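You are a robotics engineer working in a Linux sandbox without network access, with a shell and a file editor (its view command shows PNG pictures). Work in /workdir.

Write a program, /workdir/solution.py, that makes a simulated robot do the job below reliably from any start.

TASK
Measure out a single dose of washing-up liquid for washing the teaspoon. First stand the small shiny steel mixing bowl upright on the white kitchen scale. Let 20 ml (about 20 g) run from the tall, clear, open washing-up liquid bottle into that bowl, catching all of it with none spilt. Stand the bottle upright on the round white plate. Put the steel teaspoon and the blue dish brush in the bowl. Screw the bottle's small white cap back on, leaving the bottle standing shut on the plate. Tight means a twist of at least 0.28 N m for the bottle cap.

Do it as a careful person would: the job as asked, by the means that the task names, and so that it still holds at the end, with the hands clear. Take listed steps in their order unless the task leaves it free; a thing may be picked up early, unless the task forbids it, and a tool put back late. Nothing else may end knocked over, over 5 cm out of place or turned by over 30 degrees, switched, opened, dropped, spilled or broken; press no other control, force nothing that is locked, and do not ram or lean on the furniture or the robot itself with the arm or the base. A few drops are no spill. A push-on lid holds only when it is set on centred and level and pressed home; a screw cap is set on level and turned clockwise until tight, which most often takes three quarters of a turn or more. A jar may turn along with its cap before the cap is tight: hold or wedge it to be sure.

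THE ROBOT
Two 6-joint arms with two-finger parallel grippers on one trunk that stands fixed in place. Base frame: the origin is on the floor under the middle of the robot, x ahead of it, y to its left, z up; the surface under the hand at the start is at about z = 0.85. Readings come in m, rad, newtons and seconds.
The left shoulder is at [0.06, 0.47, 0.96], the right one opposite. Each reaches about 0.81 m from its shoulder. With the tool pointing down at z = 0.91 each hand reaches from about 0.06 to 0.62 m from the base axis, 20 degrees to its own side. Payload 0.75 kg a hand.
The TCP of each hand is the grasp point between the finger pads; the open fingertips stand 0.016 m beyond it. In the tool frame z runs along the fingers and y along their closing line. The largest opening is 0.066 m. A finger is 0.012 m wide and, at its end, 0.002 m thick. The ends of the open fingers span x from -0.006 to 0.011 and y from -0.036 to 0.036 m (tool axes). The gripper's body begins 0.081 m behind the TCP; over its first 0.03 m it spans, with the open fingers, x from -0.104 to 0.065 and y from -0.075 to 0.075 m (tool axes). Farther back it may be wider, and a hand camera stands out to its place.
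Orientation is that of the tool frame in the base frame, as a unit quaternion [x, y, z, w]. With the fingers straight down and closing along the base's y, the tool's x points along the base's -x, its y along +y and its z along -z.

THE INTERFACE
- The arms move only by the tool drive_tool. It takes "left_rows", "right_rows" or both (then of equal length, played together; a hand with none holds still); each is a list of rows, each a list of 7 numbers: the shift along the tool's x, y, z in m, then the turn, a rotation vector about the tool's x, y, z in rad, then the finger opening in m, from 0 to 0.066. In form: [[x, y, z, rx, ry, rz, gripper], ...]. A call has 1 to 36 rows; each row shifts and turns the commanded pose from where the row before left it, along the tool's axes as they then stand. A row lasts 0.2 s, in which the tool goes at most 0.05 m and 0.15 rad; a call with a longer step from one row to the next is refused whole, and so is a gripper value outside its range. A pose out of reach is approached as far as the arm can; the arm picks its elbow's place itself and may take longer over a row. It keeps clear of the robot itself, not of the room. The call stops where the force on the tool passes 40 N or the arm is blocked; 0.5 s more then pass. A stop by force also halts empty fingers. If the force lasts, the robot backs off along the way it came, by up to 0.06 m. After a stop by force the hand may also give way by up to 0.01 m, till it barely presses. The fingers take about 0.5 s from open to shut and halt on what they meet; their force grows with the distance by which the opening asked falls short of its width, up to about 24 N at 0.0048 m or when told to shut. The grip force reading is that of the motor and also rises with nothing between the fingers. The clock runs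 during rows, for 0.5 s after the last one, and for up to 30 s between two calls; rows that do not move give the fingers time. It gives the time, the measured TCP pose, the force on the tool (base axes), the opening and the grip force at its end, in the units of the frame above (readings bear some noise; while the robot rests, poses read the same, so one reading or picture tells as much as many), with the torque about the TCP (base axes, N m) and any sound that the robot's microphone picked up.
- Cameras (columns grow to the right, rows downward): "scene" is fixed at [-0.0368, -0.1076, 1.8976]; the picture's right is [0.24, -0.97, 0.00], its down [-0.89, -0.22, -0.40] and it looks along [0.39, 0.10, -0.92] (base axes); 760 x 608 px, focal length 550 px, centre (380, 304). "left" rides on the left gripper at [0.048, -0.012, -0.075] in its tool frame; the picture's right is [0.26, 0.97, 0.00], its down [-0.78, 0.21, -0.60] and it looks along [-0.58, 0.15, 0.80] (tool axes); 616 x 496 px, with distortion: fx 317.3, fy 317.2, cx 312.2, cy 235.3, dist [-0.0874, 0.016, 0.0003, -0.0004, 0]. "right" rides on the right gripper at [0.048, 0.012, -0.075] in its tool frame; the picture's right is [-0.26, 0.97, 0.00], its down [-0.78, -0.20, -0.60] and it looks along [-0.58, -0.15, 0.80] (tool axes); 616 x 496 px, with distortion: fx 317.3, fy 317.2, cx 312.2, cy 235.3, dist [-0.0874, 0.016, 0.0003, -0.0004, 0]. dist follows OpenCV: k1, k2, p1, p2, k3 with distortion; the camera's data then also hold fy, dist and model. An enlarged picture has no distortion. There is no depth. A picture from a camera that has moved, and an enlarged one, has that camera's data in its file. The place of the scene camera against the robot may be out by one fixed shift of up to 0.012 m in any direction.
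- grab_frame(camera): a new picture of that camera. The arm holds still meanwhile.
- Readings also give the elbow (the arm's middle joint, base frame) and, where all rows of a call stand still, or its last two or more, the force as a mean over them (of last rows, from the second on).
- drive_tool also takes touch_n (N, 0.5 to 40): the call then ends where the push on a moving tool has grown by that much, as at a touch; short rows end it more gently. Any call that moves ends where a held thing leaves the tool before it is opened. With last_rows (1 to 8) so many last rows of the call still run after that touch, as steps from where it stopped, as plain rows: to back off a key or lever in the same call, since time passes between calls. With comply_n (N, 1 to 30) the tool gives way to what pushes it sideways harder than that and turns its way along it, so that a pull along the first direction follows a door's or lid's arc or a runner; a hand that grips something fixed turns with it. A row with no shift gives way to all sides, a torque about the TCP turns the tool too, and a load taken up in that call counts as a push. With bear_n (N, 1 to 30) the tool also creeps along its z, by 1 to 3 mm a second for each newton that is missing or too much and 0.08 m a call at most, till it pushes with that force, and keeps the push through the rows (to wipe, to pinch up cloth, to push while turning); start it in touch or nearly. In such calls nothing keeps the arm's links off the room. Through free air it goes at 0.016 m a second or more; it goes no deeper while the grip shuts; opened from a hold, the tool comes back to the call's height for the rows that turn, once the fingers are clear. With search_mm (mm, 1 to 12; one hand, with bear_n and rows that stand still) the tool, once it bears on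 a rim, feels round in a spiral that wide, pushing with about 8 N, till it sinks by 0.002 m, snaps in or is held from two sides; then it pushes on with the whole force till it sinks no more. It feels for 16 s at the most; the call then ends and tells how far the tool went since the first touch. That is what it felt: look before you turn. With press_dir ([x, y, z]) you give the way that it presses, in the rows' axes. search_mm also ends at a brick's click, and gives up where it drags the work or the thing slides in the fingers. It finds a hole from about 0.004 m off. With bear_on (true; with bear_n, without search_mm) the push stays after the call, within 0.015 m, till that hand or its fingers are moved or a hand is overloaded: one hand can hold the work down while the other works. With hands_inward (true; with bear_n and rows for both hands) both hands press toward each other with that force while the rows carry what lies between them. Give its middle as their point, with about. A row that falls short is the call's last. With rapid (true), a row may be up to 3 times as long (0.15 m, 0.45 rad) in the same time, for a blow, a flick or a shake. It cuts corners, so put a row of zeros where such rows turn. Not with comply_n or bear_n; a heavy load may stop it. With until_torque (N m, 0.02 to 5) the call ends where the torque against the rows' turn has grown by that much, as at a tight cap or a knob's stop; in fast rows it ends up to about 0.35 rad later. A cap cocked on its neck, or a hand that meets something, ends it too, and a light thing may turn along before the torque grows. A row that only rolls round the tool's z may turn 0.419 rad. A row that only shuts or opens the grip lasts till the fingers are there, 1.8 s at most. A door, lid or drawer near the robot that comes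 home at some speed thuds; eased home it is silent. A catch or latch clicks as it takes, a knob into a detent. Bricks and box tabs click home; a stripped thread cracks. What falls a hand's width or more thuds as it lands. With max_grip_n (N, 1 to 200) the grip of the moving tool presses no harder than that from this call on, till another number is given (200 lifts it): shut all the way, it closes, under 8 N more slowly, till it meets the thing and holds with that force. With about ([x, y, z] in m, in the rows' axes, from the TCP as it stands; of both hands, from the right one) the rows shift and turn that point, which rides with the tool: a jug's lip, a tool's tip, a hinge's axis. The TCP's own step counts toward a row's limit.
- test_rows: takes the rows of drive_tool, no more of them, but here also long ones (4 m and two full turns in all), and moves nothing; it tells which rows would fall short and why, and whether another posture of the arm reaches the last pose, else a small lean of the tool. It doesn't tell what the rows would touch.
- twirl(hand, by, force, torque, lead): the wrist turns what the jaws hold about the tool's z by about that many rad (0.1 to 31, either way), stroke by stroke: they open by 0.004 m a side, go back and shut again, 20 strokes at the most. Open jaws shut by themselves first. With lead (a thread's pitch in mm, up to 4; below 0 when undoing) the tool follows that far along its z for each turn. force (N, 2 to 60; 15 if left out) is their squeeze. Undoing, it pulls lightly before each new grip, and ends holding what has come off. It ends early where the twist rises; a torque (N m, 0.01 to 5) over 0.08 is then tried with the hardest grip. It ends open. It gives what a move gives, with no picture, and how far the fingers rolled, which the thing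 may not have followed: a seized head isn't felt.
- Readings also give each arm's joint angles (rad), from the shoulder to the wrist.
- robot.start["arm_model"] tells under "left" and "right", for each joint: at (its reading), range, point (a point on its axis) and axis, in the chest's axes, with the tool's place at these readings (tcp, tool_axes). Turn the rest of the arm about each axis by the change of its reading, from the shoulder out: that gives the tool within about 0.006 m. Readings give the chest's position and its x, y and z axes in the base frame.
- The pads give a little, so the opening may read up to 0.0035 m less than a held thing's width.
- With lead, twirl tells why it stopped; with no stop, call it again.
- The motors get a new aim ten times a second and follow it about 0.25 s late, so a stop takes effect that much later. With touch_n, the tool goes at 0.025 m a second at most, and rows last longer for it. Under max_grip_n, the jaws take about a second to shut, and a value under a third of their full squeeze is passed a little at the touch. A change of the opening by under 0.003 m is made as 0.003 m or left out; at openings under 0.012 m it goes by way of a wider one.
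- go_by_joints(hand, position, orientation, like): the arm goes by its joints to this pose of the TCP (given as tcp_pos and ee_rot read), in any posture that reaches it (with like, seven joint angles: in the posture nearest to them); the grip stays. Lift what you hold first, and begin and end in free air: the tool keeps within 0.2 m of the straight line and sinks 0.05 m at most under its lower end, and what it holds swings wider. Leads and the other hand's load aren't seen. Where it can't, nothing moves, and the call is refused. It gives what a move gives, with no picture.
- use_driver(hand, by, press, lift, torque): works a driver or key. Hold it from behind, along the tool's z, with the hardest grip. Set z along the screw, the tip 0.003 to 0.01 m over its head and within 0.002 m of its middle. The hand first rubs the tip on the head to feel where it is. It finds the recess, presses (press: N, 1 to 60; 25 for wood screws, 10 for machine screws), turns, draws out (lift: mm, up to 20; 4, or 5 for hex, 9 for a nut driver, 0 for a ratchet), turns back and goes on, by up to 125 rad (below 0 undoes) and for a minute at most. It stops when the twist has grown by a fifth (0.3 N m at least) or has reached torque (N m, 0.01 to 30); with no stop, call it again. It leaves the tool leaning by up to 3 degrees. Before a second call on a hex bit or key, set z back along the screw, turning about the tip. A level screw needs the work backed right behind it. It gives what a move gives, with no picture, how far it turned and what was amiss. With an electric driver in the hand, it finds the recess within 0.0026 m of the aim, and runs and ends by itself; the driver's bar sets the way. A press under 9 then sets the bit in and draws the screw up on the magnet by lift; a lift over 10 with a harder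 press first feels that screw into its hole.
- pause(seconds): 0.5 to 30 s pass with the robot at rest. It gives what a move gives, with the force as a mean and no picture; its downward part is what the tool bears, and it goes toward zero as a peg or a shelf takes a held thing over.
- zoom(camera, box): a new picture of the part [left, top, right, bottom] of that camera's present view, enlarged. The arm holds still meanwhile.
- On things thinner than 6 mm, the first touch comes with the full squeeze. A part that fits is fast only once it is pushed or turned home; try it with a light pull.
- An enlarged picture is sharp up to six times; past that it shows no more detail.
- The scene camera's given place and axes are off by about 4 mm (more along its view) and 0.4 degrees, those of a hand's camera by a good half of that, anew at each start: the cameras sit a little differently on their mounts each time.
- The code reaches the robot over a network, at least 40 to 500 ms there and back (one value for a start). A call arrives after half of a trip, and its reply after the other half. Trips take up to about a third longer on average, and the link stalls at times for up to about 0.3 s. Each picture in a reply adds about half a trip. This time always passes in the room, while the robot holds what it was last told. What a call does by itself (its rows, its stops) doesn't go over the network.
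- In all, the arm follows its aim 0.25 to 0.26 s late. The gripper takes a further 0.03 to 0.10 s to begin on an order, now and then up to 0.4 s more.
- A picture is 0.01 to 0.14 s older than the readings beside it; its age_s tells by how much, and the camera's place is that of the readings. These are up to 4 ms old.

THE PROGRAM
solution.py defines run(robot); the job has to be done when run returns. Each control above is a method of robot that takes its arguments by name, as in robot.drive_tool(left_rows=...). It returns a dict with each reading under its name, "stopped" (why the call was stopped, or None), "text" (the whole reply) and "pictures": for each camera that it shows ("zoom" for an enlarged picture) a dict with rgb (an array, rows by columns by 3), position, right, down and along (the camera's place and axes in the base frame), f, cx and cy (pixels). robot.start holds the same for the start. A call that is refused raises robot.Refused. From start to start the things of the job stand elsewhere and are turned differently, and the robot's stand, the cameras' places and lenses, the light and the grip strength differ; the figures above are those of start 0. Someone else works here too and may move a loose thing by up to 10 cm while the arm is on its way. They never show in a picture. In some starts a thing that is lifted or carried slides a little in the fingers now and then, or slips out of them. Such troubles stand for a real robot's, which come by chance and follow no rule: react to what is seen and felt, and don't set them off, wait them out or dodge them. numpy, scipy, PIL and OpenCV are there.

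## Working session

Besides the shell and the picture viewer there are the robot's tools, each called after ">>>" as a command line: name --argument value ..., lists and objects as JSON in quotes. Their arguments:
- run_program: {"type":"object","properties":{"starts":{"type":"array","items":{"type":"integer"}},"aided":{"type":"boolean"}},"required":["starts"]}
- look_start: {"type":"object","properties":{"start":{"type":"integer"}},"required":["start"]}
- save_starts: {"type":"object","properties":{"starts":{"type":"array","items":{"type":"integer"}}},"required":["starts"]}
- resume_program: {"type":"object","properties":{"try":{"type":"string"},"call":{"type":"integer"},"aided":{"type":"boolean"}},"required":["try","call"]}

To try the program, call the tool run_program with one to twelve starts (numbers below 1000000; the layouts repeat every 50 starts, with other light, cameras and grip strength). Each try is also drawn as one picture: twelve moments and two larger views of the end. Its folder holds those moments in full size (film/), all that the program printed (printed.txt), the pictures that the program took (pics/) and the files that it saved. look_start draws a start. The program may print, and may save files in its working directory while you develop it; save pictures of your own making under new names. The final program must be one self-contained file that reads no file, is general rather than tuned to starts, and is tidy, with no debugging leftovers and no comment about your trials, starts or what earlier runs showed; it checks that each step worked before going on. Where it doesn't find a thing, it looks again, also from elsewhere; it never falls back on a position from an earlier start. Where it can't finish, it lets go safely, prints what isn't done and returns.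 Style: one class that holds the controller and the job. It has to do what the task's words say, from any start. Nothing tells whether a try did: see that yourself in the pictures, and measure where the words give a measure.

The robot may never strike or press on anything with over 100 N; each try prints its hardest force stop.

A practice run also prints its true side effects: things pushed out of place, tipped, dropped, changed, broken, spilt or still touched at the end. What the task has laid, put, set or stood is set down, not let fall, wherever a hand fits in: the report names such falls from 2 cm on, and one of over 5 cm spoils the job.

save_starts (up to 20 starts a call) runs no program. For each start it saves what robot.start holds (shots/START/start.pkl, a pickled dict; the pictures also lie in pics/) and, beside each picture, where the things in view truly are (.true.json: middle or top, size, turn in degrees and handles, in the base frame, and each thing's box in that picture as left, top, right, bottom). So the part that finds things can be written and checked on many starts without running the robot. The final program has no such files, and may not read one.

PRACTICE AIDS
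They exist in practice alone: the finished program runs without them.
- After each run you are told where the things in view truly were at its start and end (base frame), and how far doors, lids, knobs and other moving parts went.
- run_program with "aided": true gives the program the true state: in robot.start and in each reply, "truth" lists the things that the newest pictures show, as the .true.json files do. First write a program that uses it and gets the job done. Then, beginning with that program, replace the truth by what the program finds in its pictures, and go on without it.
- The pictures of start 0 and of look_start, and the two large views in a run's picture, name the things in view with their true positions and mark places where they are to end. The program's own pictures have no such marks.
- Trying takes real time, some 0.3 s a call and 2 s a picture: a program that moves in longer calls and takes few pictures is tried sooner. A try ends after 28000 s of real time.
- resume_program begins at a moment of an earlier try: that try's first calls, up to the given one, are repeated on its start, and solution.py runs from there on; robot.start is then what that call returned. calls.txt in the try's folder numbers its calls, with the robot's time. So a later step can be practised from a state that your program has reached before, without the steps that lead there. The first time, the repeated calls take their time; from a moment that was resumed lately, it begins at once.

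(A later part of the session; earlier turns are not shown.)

>>> run_program --starts '[138,251,113,226,224,56]' --aided true

```text
start 138: the program ran to its end; ended at 194 s after 133 calls; force stops 0; side effects: none; picture: runs/059_start138/film.png
truly, at the start (base frame, m): steel mixing bowl middle [0.51, 0.28, 0.9], turned -90.0 degrees; kitchen scale pan top [0.568, 0.07, 0.868], turned -90.0 degrees; washing-up liquid bottle middle [0.584, -0.162, 0.997], turned 16.0 degrees; side plate middle [0.383, -0.32, 0.86], turned 88.0 degrees; teaspoon middle [0.349, 0.004, 0.857], turned -103.0 degrees; dish brush middle [0.35, 0.23, 0.87], turned -90.0 degrees; wire brush middle [0.595, 0.419, 0.87], turned -86.0 degrees; faceted glass middle [0.62, -0.61, 0.895], turned -90.0 degrees
truly, at the end (base frame, m): steel mixing bowl middle [0.502, 0.295, 0.9], turned -92.0 degrees; kitchen scale pan top [0.568, 0.07, 0.868], turned -90.0 degrees; washing-up liquid bottle middle [0.584, -0.162, 0.997], turned 16.0 degrees; side plate middle [0.383, -0.32, 0.86], turned 88.0 degrees; teaspoon middle [0.349, 0.004, 0.857], turned -103.0 degrees; dish brush middle [0.35, 0.23, 0.87], turned -90.0 degrees; wire brush middle [0.595, 0.419, 0.87], turned -85.0 degrees; kitchen scale middle [0.55, 0.07, 0.859], turned -90.0 degrees; kitchen scale tare button middle [0.464, 0.015, 0.869], slid to -0.0 (shut 0.0, open 0.002); rusty scourer middle [0.63, 0.62, 0.86], turned -90.0 degrees
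truly, parts that move: kitchen scale tare button slides from 0 (shut) to 2 (open) mm: -0 at the start, -0 to -0 on the way, -0 at the end; left hot plate heat dial turns from 210 (shut) to 0 (open) degrees: 210 at the start, 210 to 210 on the way, 210 at the end
H62 g8.4 | g7.2 d[ 0  1 -5] t3 | g6.4 d[ 0  2 -6] t5 | g6.4 d[ 0  2 -6] t5
H75 g8.4 | g8.0 d[-1  1 -8] t4 | g7.6 d[ 0  5 -5] t4 | g7.6 d[ 0  5 -6] t5
H62 g8.0 | g6.4 d[-1  0 -6] t4 | g6.4 d[-1  0 -6] t4 | g6.4 d[-1  0 -5] t4
H75 g8.4 | g8.0 d[-1  1 -6] t4 | g8.0 d[-1  0 -7] t5 | g8.0 d[ 0  3 -6] t5

start 251: the program ran to its end; ended at 203 s after 140 calls; force stops 0; side effects: none; picture: runs/059_start251/film.png
truly, at the start (base frame, m): steel mixing bowl middle [0.56, 0.28, 0.9], turned -90.0 degrees; kitchen scale pan top [0.618, 0.07, 0.868], turned -90.0 degrees; washing-up liquid bottle middle [0.663, -0.125, 0.997], turned -166.0 degrees; side plate middle [0.504, -0.39, 0.86], turned -83.0 degrees; teaspoon middle [0.386, -0.039, 0.857], turned 48.0 degrees; dish brush middle [0.367, 0.188, 0.87], turned -88.0 degrees
truly, at the end (base frame, m): steel mixing bowl middle [0.548, 0.298, 0.9], turned -90.0 degrees; kitchen scale pan top [0.618, 0.07, 0.868], turned -90.0 degrees; washing-up liquid bottle middle [0.663, -0.125, 0.997], turned -166.0 degrees; side plate middle [0.504, -0.39, 0.86], turned -83.0 degrees; teaspoon middle [0.386, -0.039, 0.857], turned 48.0 degrees; dish brush middle [0.367, 0.188, 0.87], turned -88.0 degrees; wire brush middle [0.645, 0.419, 0.87], turned -86.0 degrees; kitchen scale middle [0.6, 0.07, 0.859], turned -90.0 degrees; kitchen scale tare button middle [0.514, 0.015, 0.869], slid to -0.0 (shut 0.0, open 0.002); rusty scourer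 middle [0.68, 0.62, 0.86], turned -90.0 degrees
truly, parts that move: kitchen scale tare button slides from 0 (shut) to 2 (open) mm: -0 at the start, -0 to -0 on the way, -0 at the end; left hot plate heat dial turns from 210 (shut) to 0 (open) degrees: 210 at the start, 210 to 210 on the way, 210 at the end
H62 g8.3 | g6.2 d[-1  1 -8] t5 | g6.0 d[-1  3 -9] t7 | g6.0 d[-1  3 -7] t7
H75 g8.6 | g8.1 d[-2  0 -8] t5 | g8.1 d[-2  0 -9] t5 | g7.8 d[-1  3 -7] t5
H62 g7.8 | g6.2 d[-1  1 -5] t4 | g6.2 d[ 0  0 -7] t5 | g6.2 d[-1  0 -7] t4
H75 g8.6 | g8.1 d[-2  1 -7] t4 | g8.1 d[-1  1 -8] t5 | g8.1 d[-1  1 -7] t4

start 113: the program ran to its end; ended at 202 s after 139 calls; force stops 0; side effects: none; picture: runs/059_start113/film.png
truly, at the start (base frame, m): steel mixing bowl middle [0.56, 0.28, 0.9], turned -90.0 degrees; kitchen scale pan top [0.618, 0.07, 0.868], turned -90.0 degrees; washing-up liquid bottle middle [0.49, -0.09, 0.997], turned -82.0 degrees; side plate middle [0.498, -0.395, 0.86], turned 108.0 degrees; teaspoon middle [0.39, -0.018, 0.857], turned -136.0 degrees; dish brush middle [0.392, 0.187, 0.87], turned 88.0 degrees
truly, at the end (base frame, m): steel mixing bowl middle [0.548, 0.297, 0.9], turned -89.0 degrees; kitchen scale pan top [0.618, 0.07, 0.868], turned -90.0 degrees; washing-up liquid bottle middle [0.49, -0.09, 0.997], turned -82.0 degrees; side plate middle [0.498, -0.395, 0.86], turned 108.0 degrees; teaspoon middle [0.39, -0.018, 0.857], turned -136.0 degrees; dish brush middle [0.392, 0.187, 0.87], turned 88.0 degrees; wire brush middle [0.645, 0.419, 0.87], turned -86.0 degrees; kitchen scale middle [0.6, 0.07, 0.859], turned -90.0 degrees; kitchen scale tare button middle [0.514, 0.015, 0.869], slid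 to -0.0 (shut 0.0, open 0.002); rusty scourer middle [0.68, 0.62, 0.86], turned -90.0 degrees
truly, parts that move: kitchen scale tare button slides from 0 (shut) to 2 (open) mm: -0 at the start, -0 to -0 on the way, -0 at the end; left hot plate heat dial turns from 210 (shut) to 0 (open) degrees: 210 at the start, 210 to 210 on the way, 210 at the end
H75 g8.4 | g8.0 d[-2  1 -8] t5 | g8.0 d[-2  4 -8] t6 | g8.0 d[-1  4 -8] t6
H62 g8.4 | g6.4 d[-1  1 -6] t5 | g6.4 d[-1  0 -7] t5 | g6.4 d[-1  1 -7] t5
H75 g8.4 | g8.0 d[-3  1 -7] t4 | g8.0 d[-3  1 -8] t5 | g8.0 d[-2  1 -8] t5
H62 g7.6 | g6.4 d[ 0  0 -4] t4 | g6.0 d[ 0  3 -4] t5 | g6.0 d[ 0  3 -4] t5

start 226: the program ran to its end; ended at 192 s after 135 calls; force stops 0; side effects: none; picture: runs/059_start226/film.png
truly, at the start (base frame, m): steel mixing bowl middle [0.56, 0.33, 0.9], turned -90.0 degrees; kitchen scale pan top [0.618, 0.12, 0.868], turned -90.0 degrees; washing-up liquid bottle middle [0.596, -0.08, 0.997], turned 104.0 degrees; side plate middle [0.42, -0.326, 0.86], turned 177.0 degrees; teaspoon middle [0.367, 0.013, 0.857], turned 104.0 degrees; dish brush middle [0.402, 0.31, 0.87], turned -89.0 degrees
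truly, at the end (base frame, m): steel mixing bowl middle [0.544, 0.331, 0.9], turned -87.0 degrees; kitchen scale pan top [0.618, 0.12, 0.868], turned -90.0 degrees; washing-up liquid bottle middle [0.596, -0.08, 0.997], turned 104.0 degrees; side plate middle [0.42, -0.326, 0.86], turned 177.0 degrees; teaspoon middle [0.367, 0.013, 0.857], turned 104.0 degrees; dish brush middle [0.402, 0.31, 0.87], turned -89.0 degrees; wire brush middle [0.645, 0.469, 0.87], turned -86.0 degrees; kitchen scale middle [0.6, 0.12, 0.859], turned -90.0 degrees; kitchen scale tare button middle [0.514, 0.065, 0.869], slid to -0.0 (shut 0.0, open 0.002); rusty scourer middle [0.68, 0.67, 0.86], turned -90.0 degrees
truly, parts that move: kitchen scale tare button slides from 0 (shut) to 2 (open) mm: -0 at the start, -0 to -0 on the way, -0 at the end; left hot plate heat dial turns from 210 (shut) to 0 (open) degrees: 210 at the start, 210 to 210 on the way, 210 at the end
H62 g8.5 | g7.5 d[-2  0 -4] t3 | g6.0 d[-3  0 -5] t6 | g6.0 d[-3  0 -4] t5
H75 g8.6 | g7.8 d[-3 -1 -6] t4 | g7.8 d[-4 -3 -5] t5 | g7.7 d[-4 -3 -6] t5
H62 g7.8 | g6.2 d[ 0  1 -6] t4 | g6.2 d[ 0  1 -7] t5 | g6.0 d[-2 -1 -4] t5
H75 g8.5 | g7.8 d[-2  2 -6] t4 | g7.8 d[-2  1 -7] t5 | g7.9 d[-2  0 -7] t4

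start 224: the program ran to its end; ended at 189 s after 135 calls; force stops 0; side effects: none; picture: runs/059_start224/film.png
truly, at the start (base frame, m): steel mixing bowl middle [0.51, 0.28, 0.9], turned -90.0 degrees; kitchen scale pan top [0.568, 0.07, 0.868], turned -90.0 degrees; washing-up liquid bottle middle [0.593, -0.101, 0.997], turned 143.0 degrees; side plate middle [0.394, -0.283, 0.86], turned -18.0 degrees; teaspoon middle [0.341, -0.024, 0.857], turned -154.0 degrees; dish brush middle [0.331, 0.161, 0.87], turned -94.0 degrees; wire brush middle [0.595, 0.419, 0.87], turned -86.0 degrees; faceted glass middle [0.62, -0.61, 0.895], turned -90.0 degrees
truly, at the end (base frame, m): steel mixing bowl middle [0.493, 0.282, 0.9], turned -94.0 degrees; kitchen scale pan top [0.568, 0.07, 0.868], turned -90.0 degrees; washing-up liquid bottle middle [0.593, -0.101, 0.997], turned 143.0 degrees; side plate middle [0.394, -0.283, 0.86], turned -18.0 degrees; teaspoon middle [0.341, -0.024, 0.857], turned -154.0 degrees; dish brush middle [0.331, 0.161, 0.87], turned -94.0 degrees; wire brush middle [0.595, 0.419, 0.87], turned -86.0 degrees; kitchen scale middle [0.55, 0.07, 0.859], turned -90.0 degrees; kitchen scale tare button middle [0.464, 0.015, 0.869], slid to -0.0 (shut 0.0, open 0.002); rusty scourer middle [0.63, 0.62, 0.86], turned -90.0 degrees
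truly, parts that move: kitchen scale tare button slides from 0 (shut) to 2 (open) mm: -0 at the start, -0 to -0 on the way, -0 at the end
H75 g8.6 | g8.5 d[-1  0 -4] t2 | g7.8 d[-2  1 -7] t5 | g7.8 d[-2  1 -7] t5
H62 g8.3 | g6.4 d[-1 -2 -6] t5 | g6.4 d[-1 -2 -7] t5 | g6.4 d[-2 -1 -7] t5
H75 g8.5 | g7.8 d[-3  2 -7] t5 | g7.8 d[-2  1 -9] t6 | g7.8 d[-2  2 -8] t6
H62 g8.2 | g6.6 d[ 0  0 -5] t4 | g6.6 d[ 0  0 -6] t4 | g6.6 d[ 0  1 -5] t4

start 56: the program ran to its end; ended at 189 s after 142 calls; force stops 0; side effects: none; picture: runs/059_start56/film.png
truly, at the start (base frame, m): steel mixing bowl middle [0.51, 0.33, 0.9], turned -90.0 degrees; kitchen scale pan top [0.568, 0.12, 0.868], turned -90.0 degrees; washing-up liquid bottle middle [0.43, -0.027, 0.997], turned -25.0 degrees; side plate middle [0.382, -0.205, 0.86], turned 164.0 degrees; teaspoon middle [0.347, 0.07, 0.857], turned -164.0 degrees; dish brush middle [0.359, 0.415, 0.87], turned -93.0 degrees; wire brush middle [0.595, 0.469, 0.87], turned -86.0 degrees; faceted glass middle [0.62, -0.56, 0.895], turned -90.0 degrees
truly, at the end (base frame, m): steel mixing bowl middle [0.502, 0.341, 0.9], turned -87.0 degrees; kitchen scale pan top [0.568, 0.12, 0.868], turned -90.0 degrees; washing-up liquid bottle middle [0.43, -0.027, 0.997], turned -25.0 degrees; side plate middle [0.382, -0.205, 0.86], turned 164.0 degrees; teaspoon middle [0.347, 0.07, 0.857], turned -164.0 degrees; dish brush middle [0.359, 0.415, 0.87], turned -93.0 degrees; wire brush middle [0.595, 0.469, 0.87], turned -85.0 degrees; kitchen scale middle [0.55, 0.12, 0.859], turned -90.0 degrees; kitchen scale tare button middle [0.464, 0.065, 0.869], slid to -0.0 (shut 0.0, open 0.002); rusty scourer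 middle [0.63, 0.67, 0.86], turned -90.0 degrees
truly, parts that move: kitchen scale tare button slides from 0 (shut) to 2 (open) mm: -0 at the start, -0 to -0 on the way, -0 at the end
H75 g8.8 | g8.4 d[-1  0 -6] t3 | g8.4 d[-1  2 -6] t3 | g8.4 d[ 0  1 -6] t3
H62 g8.8 | g6.3 d[-1  0 -7] t5 | g6.3 d[-1  0 -8] t5 | g6.3 d[-2  0 -8] t5
H75 g8.8 | g8.0 d[-1  1 -7] t5 | g8.0 d[-2  1 -8] t5 | g8.0 d[-1  1 -8] t5
H62 g8.4 | g6.6 d[-1  1 -6] t5 | g6.6 d[-1  1 -7] t5 | g6.6 d[-1  1 -6] t5
```

```bash
cd /workdir; cat mk.sh; wc -l src/*; grep -n "def " src/f_job.py src/e_handling.py
```

```text
#!/bin/bash
cd /workdir; cat src/[a-y]_*.py > tmp/core.py
if [ -n "$1" ]; then cat tmp/core.py dev/hooks.py dev/$1.py > solution.py; else cat tmp/core.py src/z_run.py > solution.py; fi
python3 -m py_compile solution.py && wc -l solution.py
  151 src/a_head.py
  397 src/b_motion.py
  264 src/c_camera.py
  122 src/d_edges.py
  155 src/d_finding.py
   96 src/e_handling.py
  538 src/f_job.py
    4 src/z_run.py
 1727 total
src/f_job.py:4:    def find_large_things(self):
src/f_job.py:10:    def survey(self):
src/f_job.py:25:    def bowl_on_scale(self):
src/f_job.py:28:    def stand_bowl(self):
src/f_job.py:30:        def grips(bowl):
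src/f_job.py:41:        def settings():
src/f_job.py:60:    def approach_bowl(self, hand, plans, touch=()):
src/f_job.py:66:    def work_place(self):
src/f_job.py:79:    def slide_plate(self, target):
src/f_job.py:81:        def pushes(plate):
src/f_job.py:102:    def drag_plate(self, target):
src/f_job.py:104:        def grips(plate):
src/f_job.py:122:    def bring_plate_near(self):
src/f_job.py:129:    def return_plate(self):
src/f_job.py:138:    def cap_grips(self, cap, pitches=(90,)):
src/f_job.py:146:    def handy(self, point):
src/f_job.py:152:    def lay_cap_ready(self):
src/f_job.py:154:        def settings():
src/f_job.py:174:    def prepare(self):
src/f_job.py:181:    def wrist_up(q):
src/f_job.py:185:    def turn_bottle(self):
src/f_job.py:187:        def grips(bottle):
src/f_job.py:205:    def take_bottle(self):
src/f_job.py:207:        def grips(bottle):
src/f_job.py:221:    def watch_scale(self):
src/f_job.py:223:        def stations():
src/f_job.py:233:    def pour(self, view, tilt):
src/f_job.py:250:    def dose(self):
src/f_job.py:252:        def pourings(bowl):
src/f_job.py:278:    def bottle_on_plate(self):
src/f_job.py:281:    def stand_bottle(self):
src/f_job.py:283:        def settings(plate):
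src/f_job.py:301:    def layings(self, bowl):
src/f_job.py:323:    def bowl_has_gained(self):
src/f_job.py:329:    def handle_grips(self, name, place, inward=0.0, steepest=(30, 24)):
src/f_job.py:340:    def take_by_handle(self, name, wide=OPEN, **limits):
src/f_job.py:349:    def spoon_in_reach(self, place):
src/f_job.py:358:    def bring_spoon_near(self):
src/f_job.py:360:        def settings():
src/f_job.py:381:    def put_in_bowl(self, name):
src/f_job.py:406:    def put_spoon_in(self):
src/f_job.py:409:    def put_brush_in(self):
src/f_job.py:412:    def steady_bottle(self):
src/f_job.py:414:        def grips(bottle):
src/f_job.py:423:        def firm(q):
src/f_job.py:435:    def top_of_bottle(self):
src/f_job.py:441:    def over_neck(self):
src/f_job.py:445:    def set_cap_on(self):
src/f_job.py:466:    def regrip_cap(self):
src/f_job.py:479:    def tighten_cap(self):
src/f_job.py:493:    def shut_bottle(self):
src/f_job.py:514:    def attempt(self, step):
src/f_job.py:526:    def do(self):
src/e_handling.py:5:    def tip_depth(axes, opening):
src/e_handling.py:10:    def approach(self, hand, name, plans, touch=(), suits=None):
src/e_handling.py:29:    def approach_open(self, hand, name, grips, opening=OPEN, suits=None):
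src/e_handling.py:33:    def check_grip(self, hand, name):
src/e_handling.py:37:    def grasp(self, hand, name):
src/e_handling.py:41:    def lift(self, hand, name, height):
src/e_handling.py:54:    def holding_at(self, hand, point, yaw):
src/e_handling.py:60:    def part_with(self, hand):
src/e_handling.py:67:    def let_go(self, hand, wider, *shifts):
src/e_handling.py:78:    def put_back(self, hand):
src/e_handling.py:86:    def clear(self, hand):
```

```bash
cd /workdir; cat src/e_handling.py; cat dev/x21.py
```

```text
    # ------------------------------------------------------------------ taking and putting

    @staticmethod
    def tip_depth(axes, opening):
        """How far the lowest corner of the fingertips lies under the TCP."""
        corners = np.array([[x, side * (opening / 2 + 0.002), 0.016] for x in (-0.006, 0.011) for side in (-1, 1)])
        return -(corners @ axes[2]).min()

    def approach(self, hand, name, plans, touch=(), suits=None):
        """Bring the hand to the start of the best plan for a thing and make sure of its place. Gives the plan's poses."""
        cameras = ("scene", hand) if name == "bottle" or hand in self.held else (hand, "scene")
        for _ in range(4):
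            planned = self.known(name)
            q, poses = self.choose(hand, plans(planned), (name, "counter", *touch), suits)
            self.travel(hand, q)
            seen = self.find(name, cameras)
            turned = self.wrap(seen[3] - planned[3], PERIODS[name])
            if name == "bottle" and abs(turned) < 0.55:  # Its outline hardly shows so small a turn.
                turned = 0
            if self.apart(seen, planned) < 0.008 and abs(turned) < 0.12:
                self.note(name, np.r_[seen[:3], planned[3] + turned])
                if np.abs(self.joints(hand) - q).max() > 0.15:
                    self.travel(hand, q)
                turn = self.about_z(turned)
                return [(seen[:3] + turn @ (point - planned[:3]), turn @ axes) for point, axes in poses]
        raise RuntimeError(f"the {name} doesn't stay where it is seen")

    def approach_open(self, hand, name, grips, opening=OPEN, suits=None):
        self.grip[hand] = opening
        return self.approach(hand, name, grips, suits=suits)

    def check_grip(self, hand, name):
        if not GAPS[name][0] < self.gap(hand) < GAPS[name][1]:
            raise RuntimeError(f"the {name} isn't held")

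    def grasp(self, hand, name):
        self.fingers(hand, 0)
        self.check_grip(hand, name)

    def lift(self, hand, name, height):
        """Shut the fingers on a thing, raise it, and make sure that it has come along."""
        self.taken_at[name] = point, axes = self.pose(hand)
        self.grasp(hand, name)
        place, balls, gap = self.found[name], np.array(BALLS[name]), self.gap(hand)
        self.held[hand] = name, axes.T @ (place[:3] - point), axes.T @ self.about_z(place[3])
        self.load[hand] = np.c_[(self.spot(place, balls[:, :3]) - point) @ axes, balls[:, 3]]
        del self.obstacles[name]
        self.move(hand, (point + height * UP, axes), free=False)
        self.check_grip(hand, name)
        if abs(self.gap(hand) - gap) > SLID.get(name, OPEN):
            raise RuntimeError(f"the {name} has slid in the fingers")

    def holding_at(self, hand, point, yaw):
        """The tool's pose that has the held thing standing at a point, turned by yaw."""
        _, offset, turn = self.held[hand]
        axes = self.about_z(yaw) @ turn.T
        return point - axes @ offset, axes

    def part_with(self, hand):
        """Stop counting the held thing as part of the hand, and note where it is left."""
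        name, offset, turn = self.held.pop(hand)
        point, axes = self.pose(hand)
        point, self.load[hand] = point + axes @ offset, np.zeros((0, 4))
        self.note(name, np.r_[point[:2], self.floor(name, point), self.bearing(axes @ turn[:, 0])])

    def let_go(self, hand, wider, *shifts):
        """Open the fingers wider and take the hand away by the first of the shifts that is free, or else by the freest."""
        if hand in self.held:
            self.part_with(hand)
        self.fingers(hand, self.gap(hand) + wider)
        point, axes = self.pose(hand)
        paths = [path for path in (self.trace(hand, [(point + shift, axes)], step=0.012) for shift in shifts) if path]
        rooms = [self.clearances(hand, path, [*self.found, "counter"]).clip(None, 0.01).mean() for path in paths]
        if paths:
            self.follow(hand, paths[np.argmax(rooms - 0.001 * np.arange(len(paths)))], free=False)

    def put_back(self, hand):
        """Set the held thing down where it was taken. It may hang lower in the fingers than it did."""
        point, axes = self.taken_at[self.holds(hand)]
        if self.apart(self.pose(hand)[0], point) > 0.015:
            options = [(-10 * above, [(point + above * UP, axes), (point, axes)]) for above in (0.075, 0.05)]
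            self.travel(hand, self.choose(hand, options, ["counter"])[0])
        self.lower(hand, point, axes, self.pose(hand)[0][2] - point[2], 0.004)

    def clear(self, hand):
        """After a mishap: put back or let go of what a hand holds, and take the hand away."""
        if hand in self.held:
            self.fingers(hand, 0)
            if self.gap(hand) > 0.001:
                self.put_back(hand)
        if self.grip[hand] == 0 or self.clearance(hand, [self.joints(hand)]) < 0.02:
            back = -self.pose(hand)[1][:, 2]
            self.let_go(hand, 0.03, 0.085 * back, 0.045 * back, 0.06 * UP, 0.02 * UP)
        self.grip[hand] = OPEN
        self.park(hand)
SLID={}
class Probe(Dev):
    def rel(s):
        s.grab('scene'); t=s.now.get(NAMES['bowl'])
        if not t: return None
        p,R=s.pose('left'); return np.array(t['centre'])-p,R,t['tilt']
    def cycle(s,H):
        def grips(bowl):
            toward=s.bearing(SHOULDER['left']-bowl[:3])
            for roll in (-np.pi/2,np.pi/2):
                axes=s.tool(toward+np.pi,(78-(0.09-H)*100)*DEG,roll); rim=np.interp(H,[0.06,0.09],[0.0945,0.099])*s.heading(toward)+H*UP
                yield 0,[(bowl[:3]+rim-(0.15-H)*axes[:,2],axes),(bowl[:3]+rim,axes)]
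        s.find('bowl'); poses=s.approach_open('left','bowl',grips,0.05); s.move('left',*poses,within=0.002)
        s.grasp('left','bowl'); r0=s.rel(); g=[s.gap('left')]
        s.lift('left','bowl',0.075); p,R=s.pose('left'); out=[]
        def note():
            r=s.rel(); out.append('g%.1f'%(s.gap('left')*1e3)+(' ?' if r is None or r0 is None else ' d%s t%d'%(((r[0]-r0[0])*1e3).round().astype(int),r[2])))
        note()
        for k in range(2):
            s.move('left',(p+[-0.1,0.12,0],R),step=0.015); s.move('left',(p,R),step=0.015); note()
        print('H%d g%.1f |'%(H*1e3,g[0]*1e3),' | '.join(out))
        p0,R0=s.taken_at['bowl']; s.move('left',(p0+0.02*UP,R0),free=False); s.lower('left',p0,R0,0.012,0.001); s.let_go('left',0.035,-(0.15-H)*R0[:,2])
    def do(s):
        for h in HANDS: s.park(h)
        s.find_large_things(); s.draw_map(); s.calibrate('left'); s.park('left'); s.find_large_things()
        s.note_truth(s.robot.start); first=int(s.robot.start['pictures']['scene']['rgb'].sum())%2
        for k in range(4):
            try: s.cycle((0.075,0.062)[(k+first)%2])
            except RuntimeError as e:
                print('X',e)
                try: s.clear('left')
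                except RuntimeError: return
def run(robot):
    Probe(robot).do()
```

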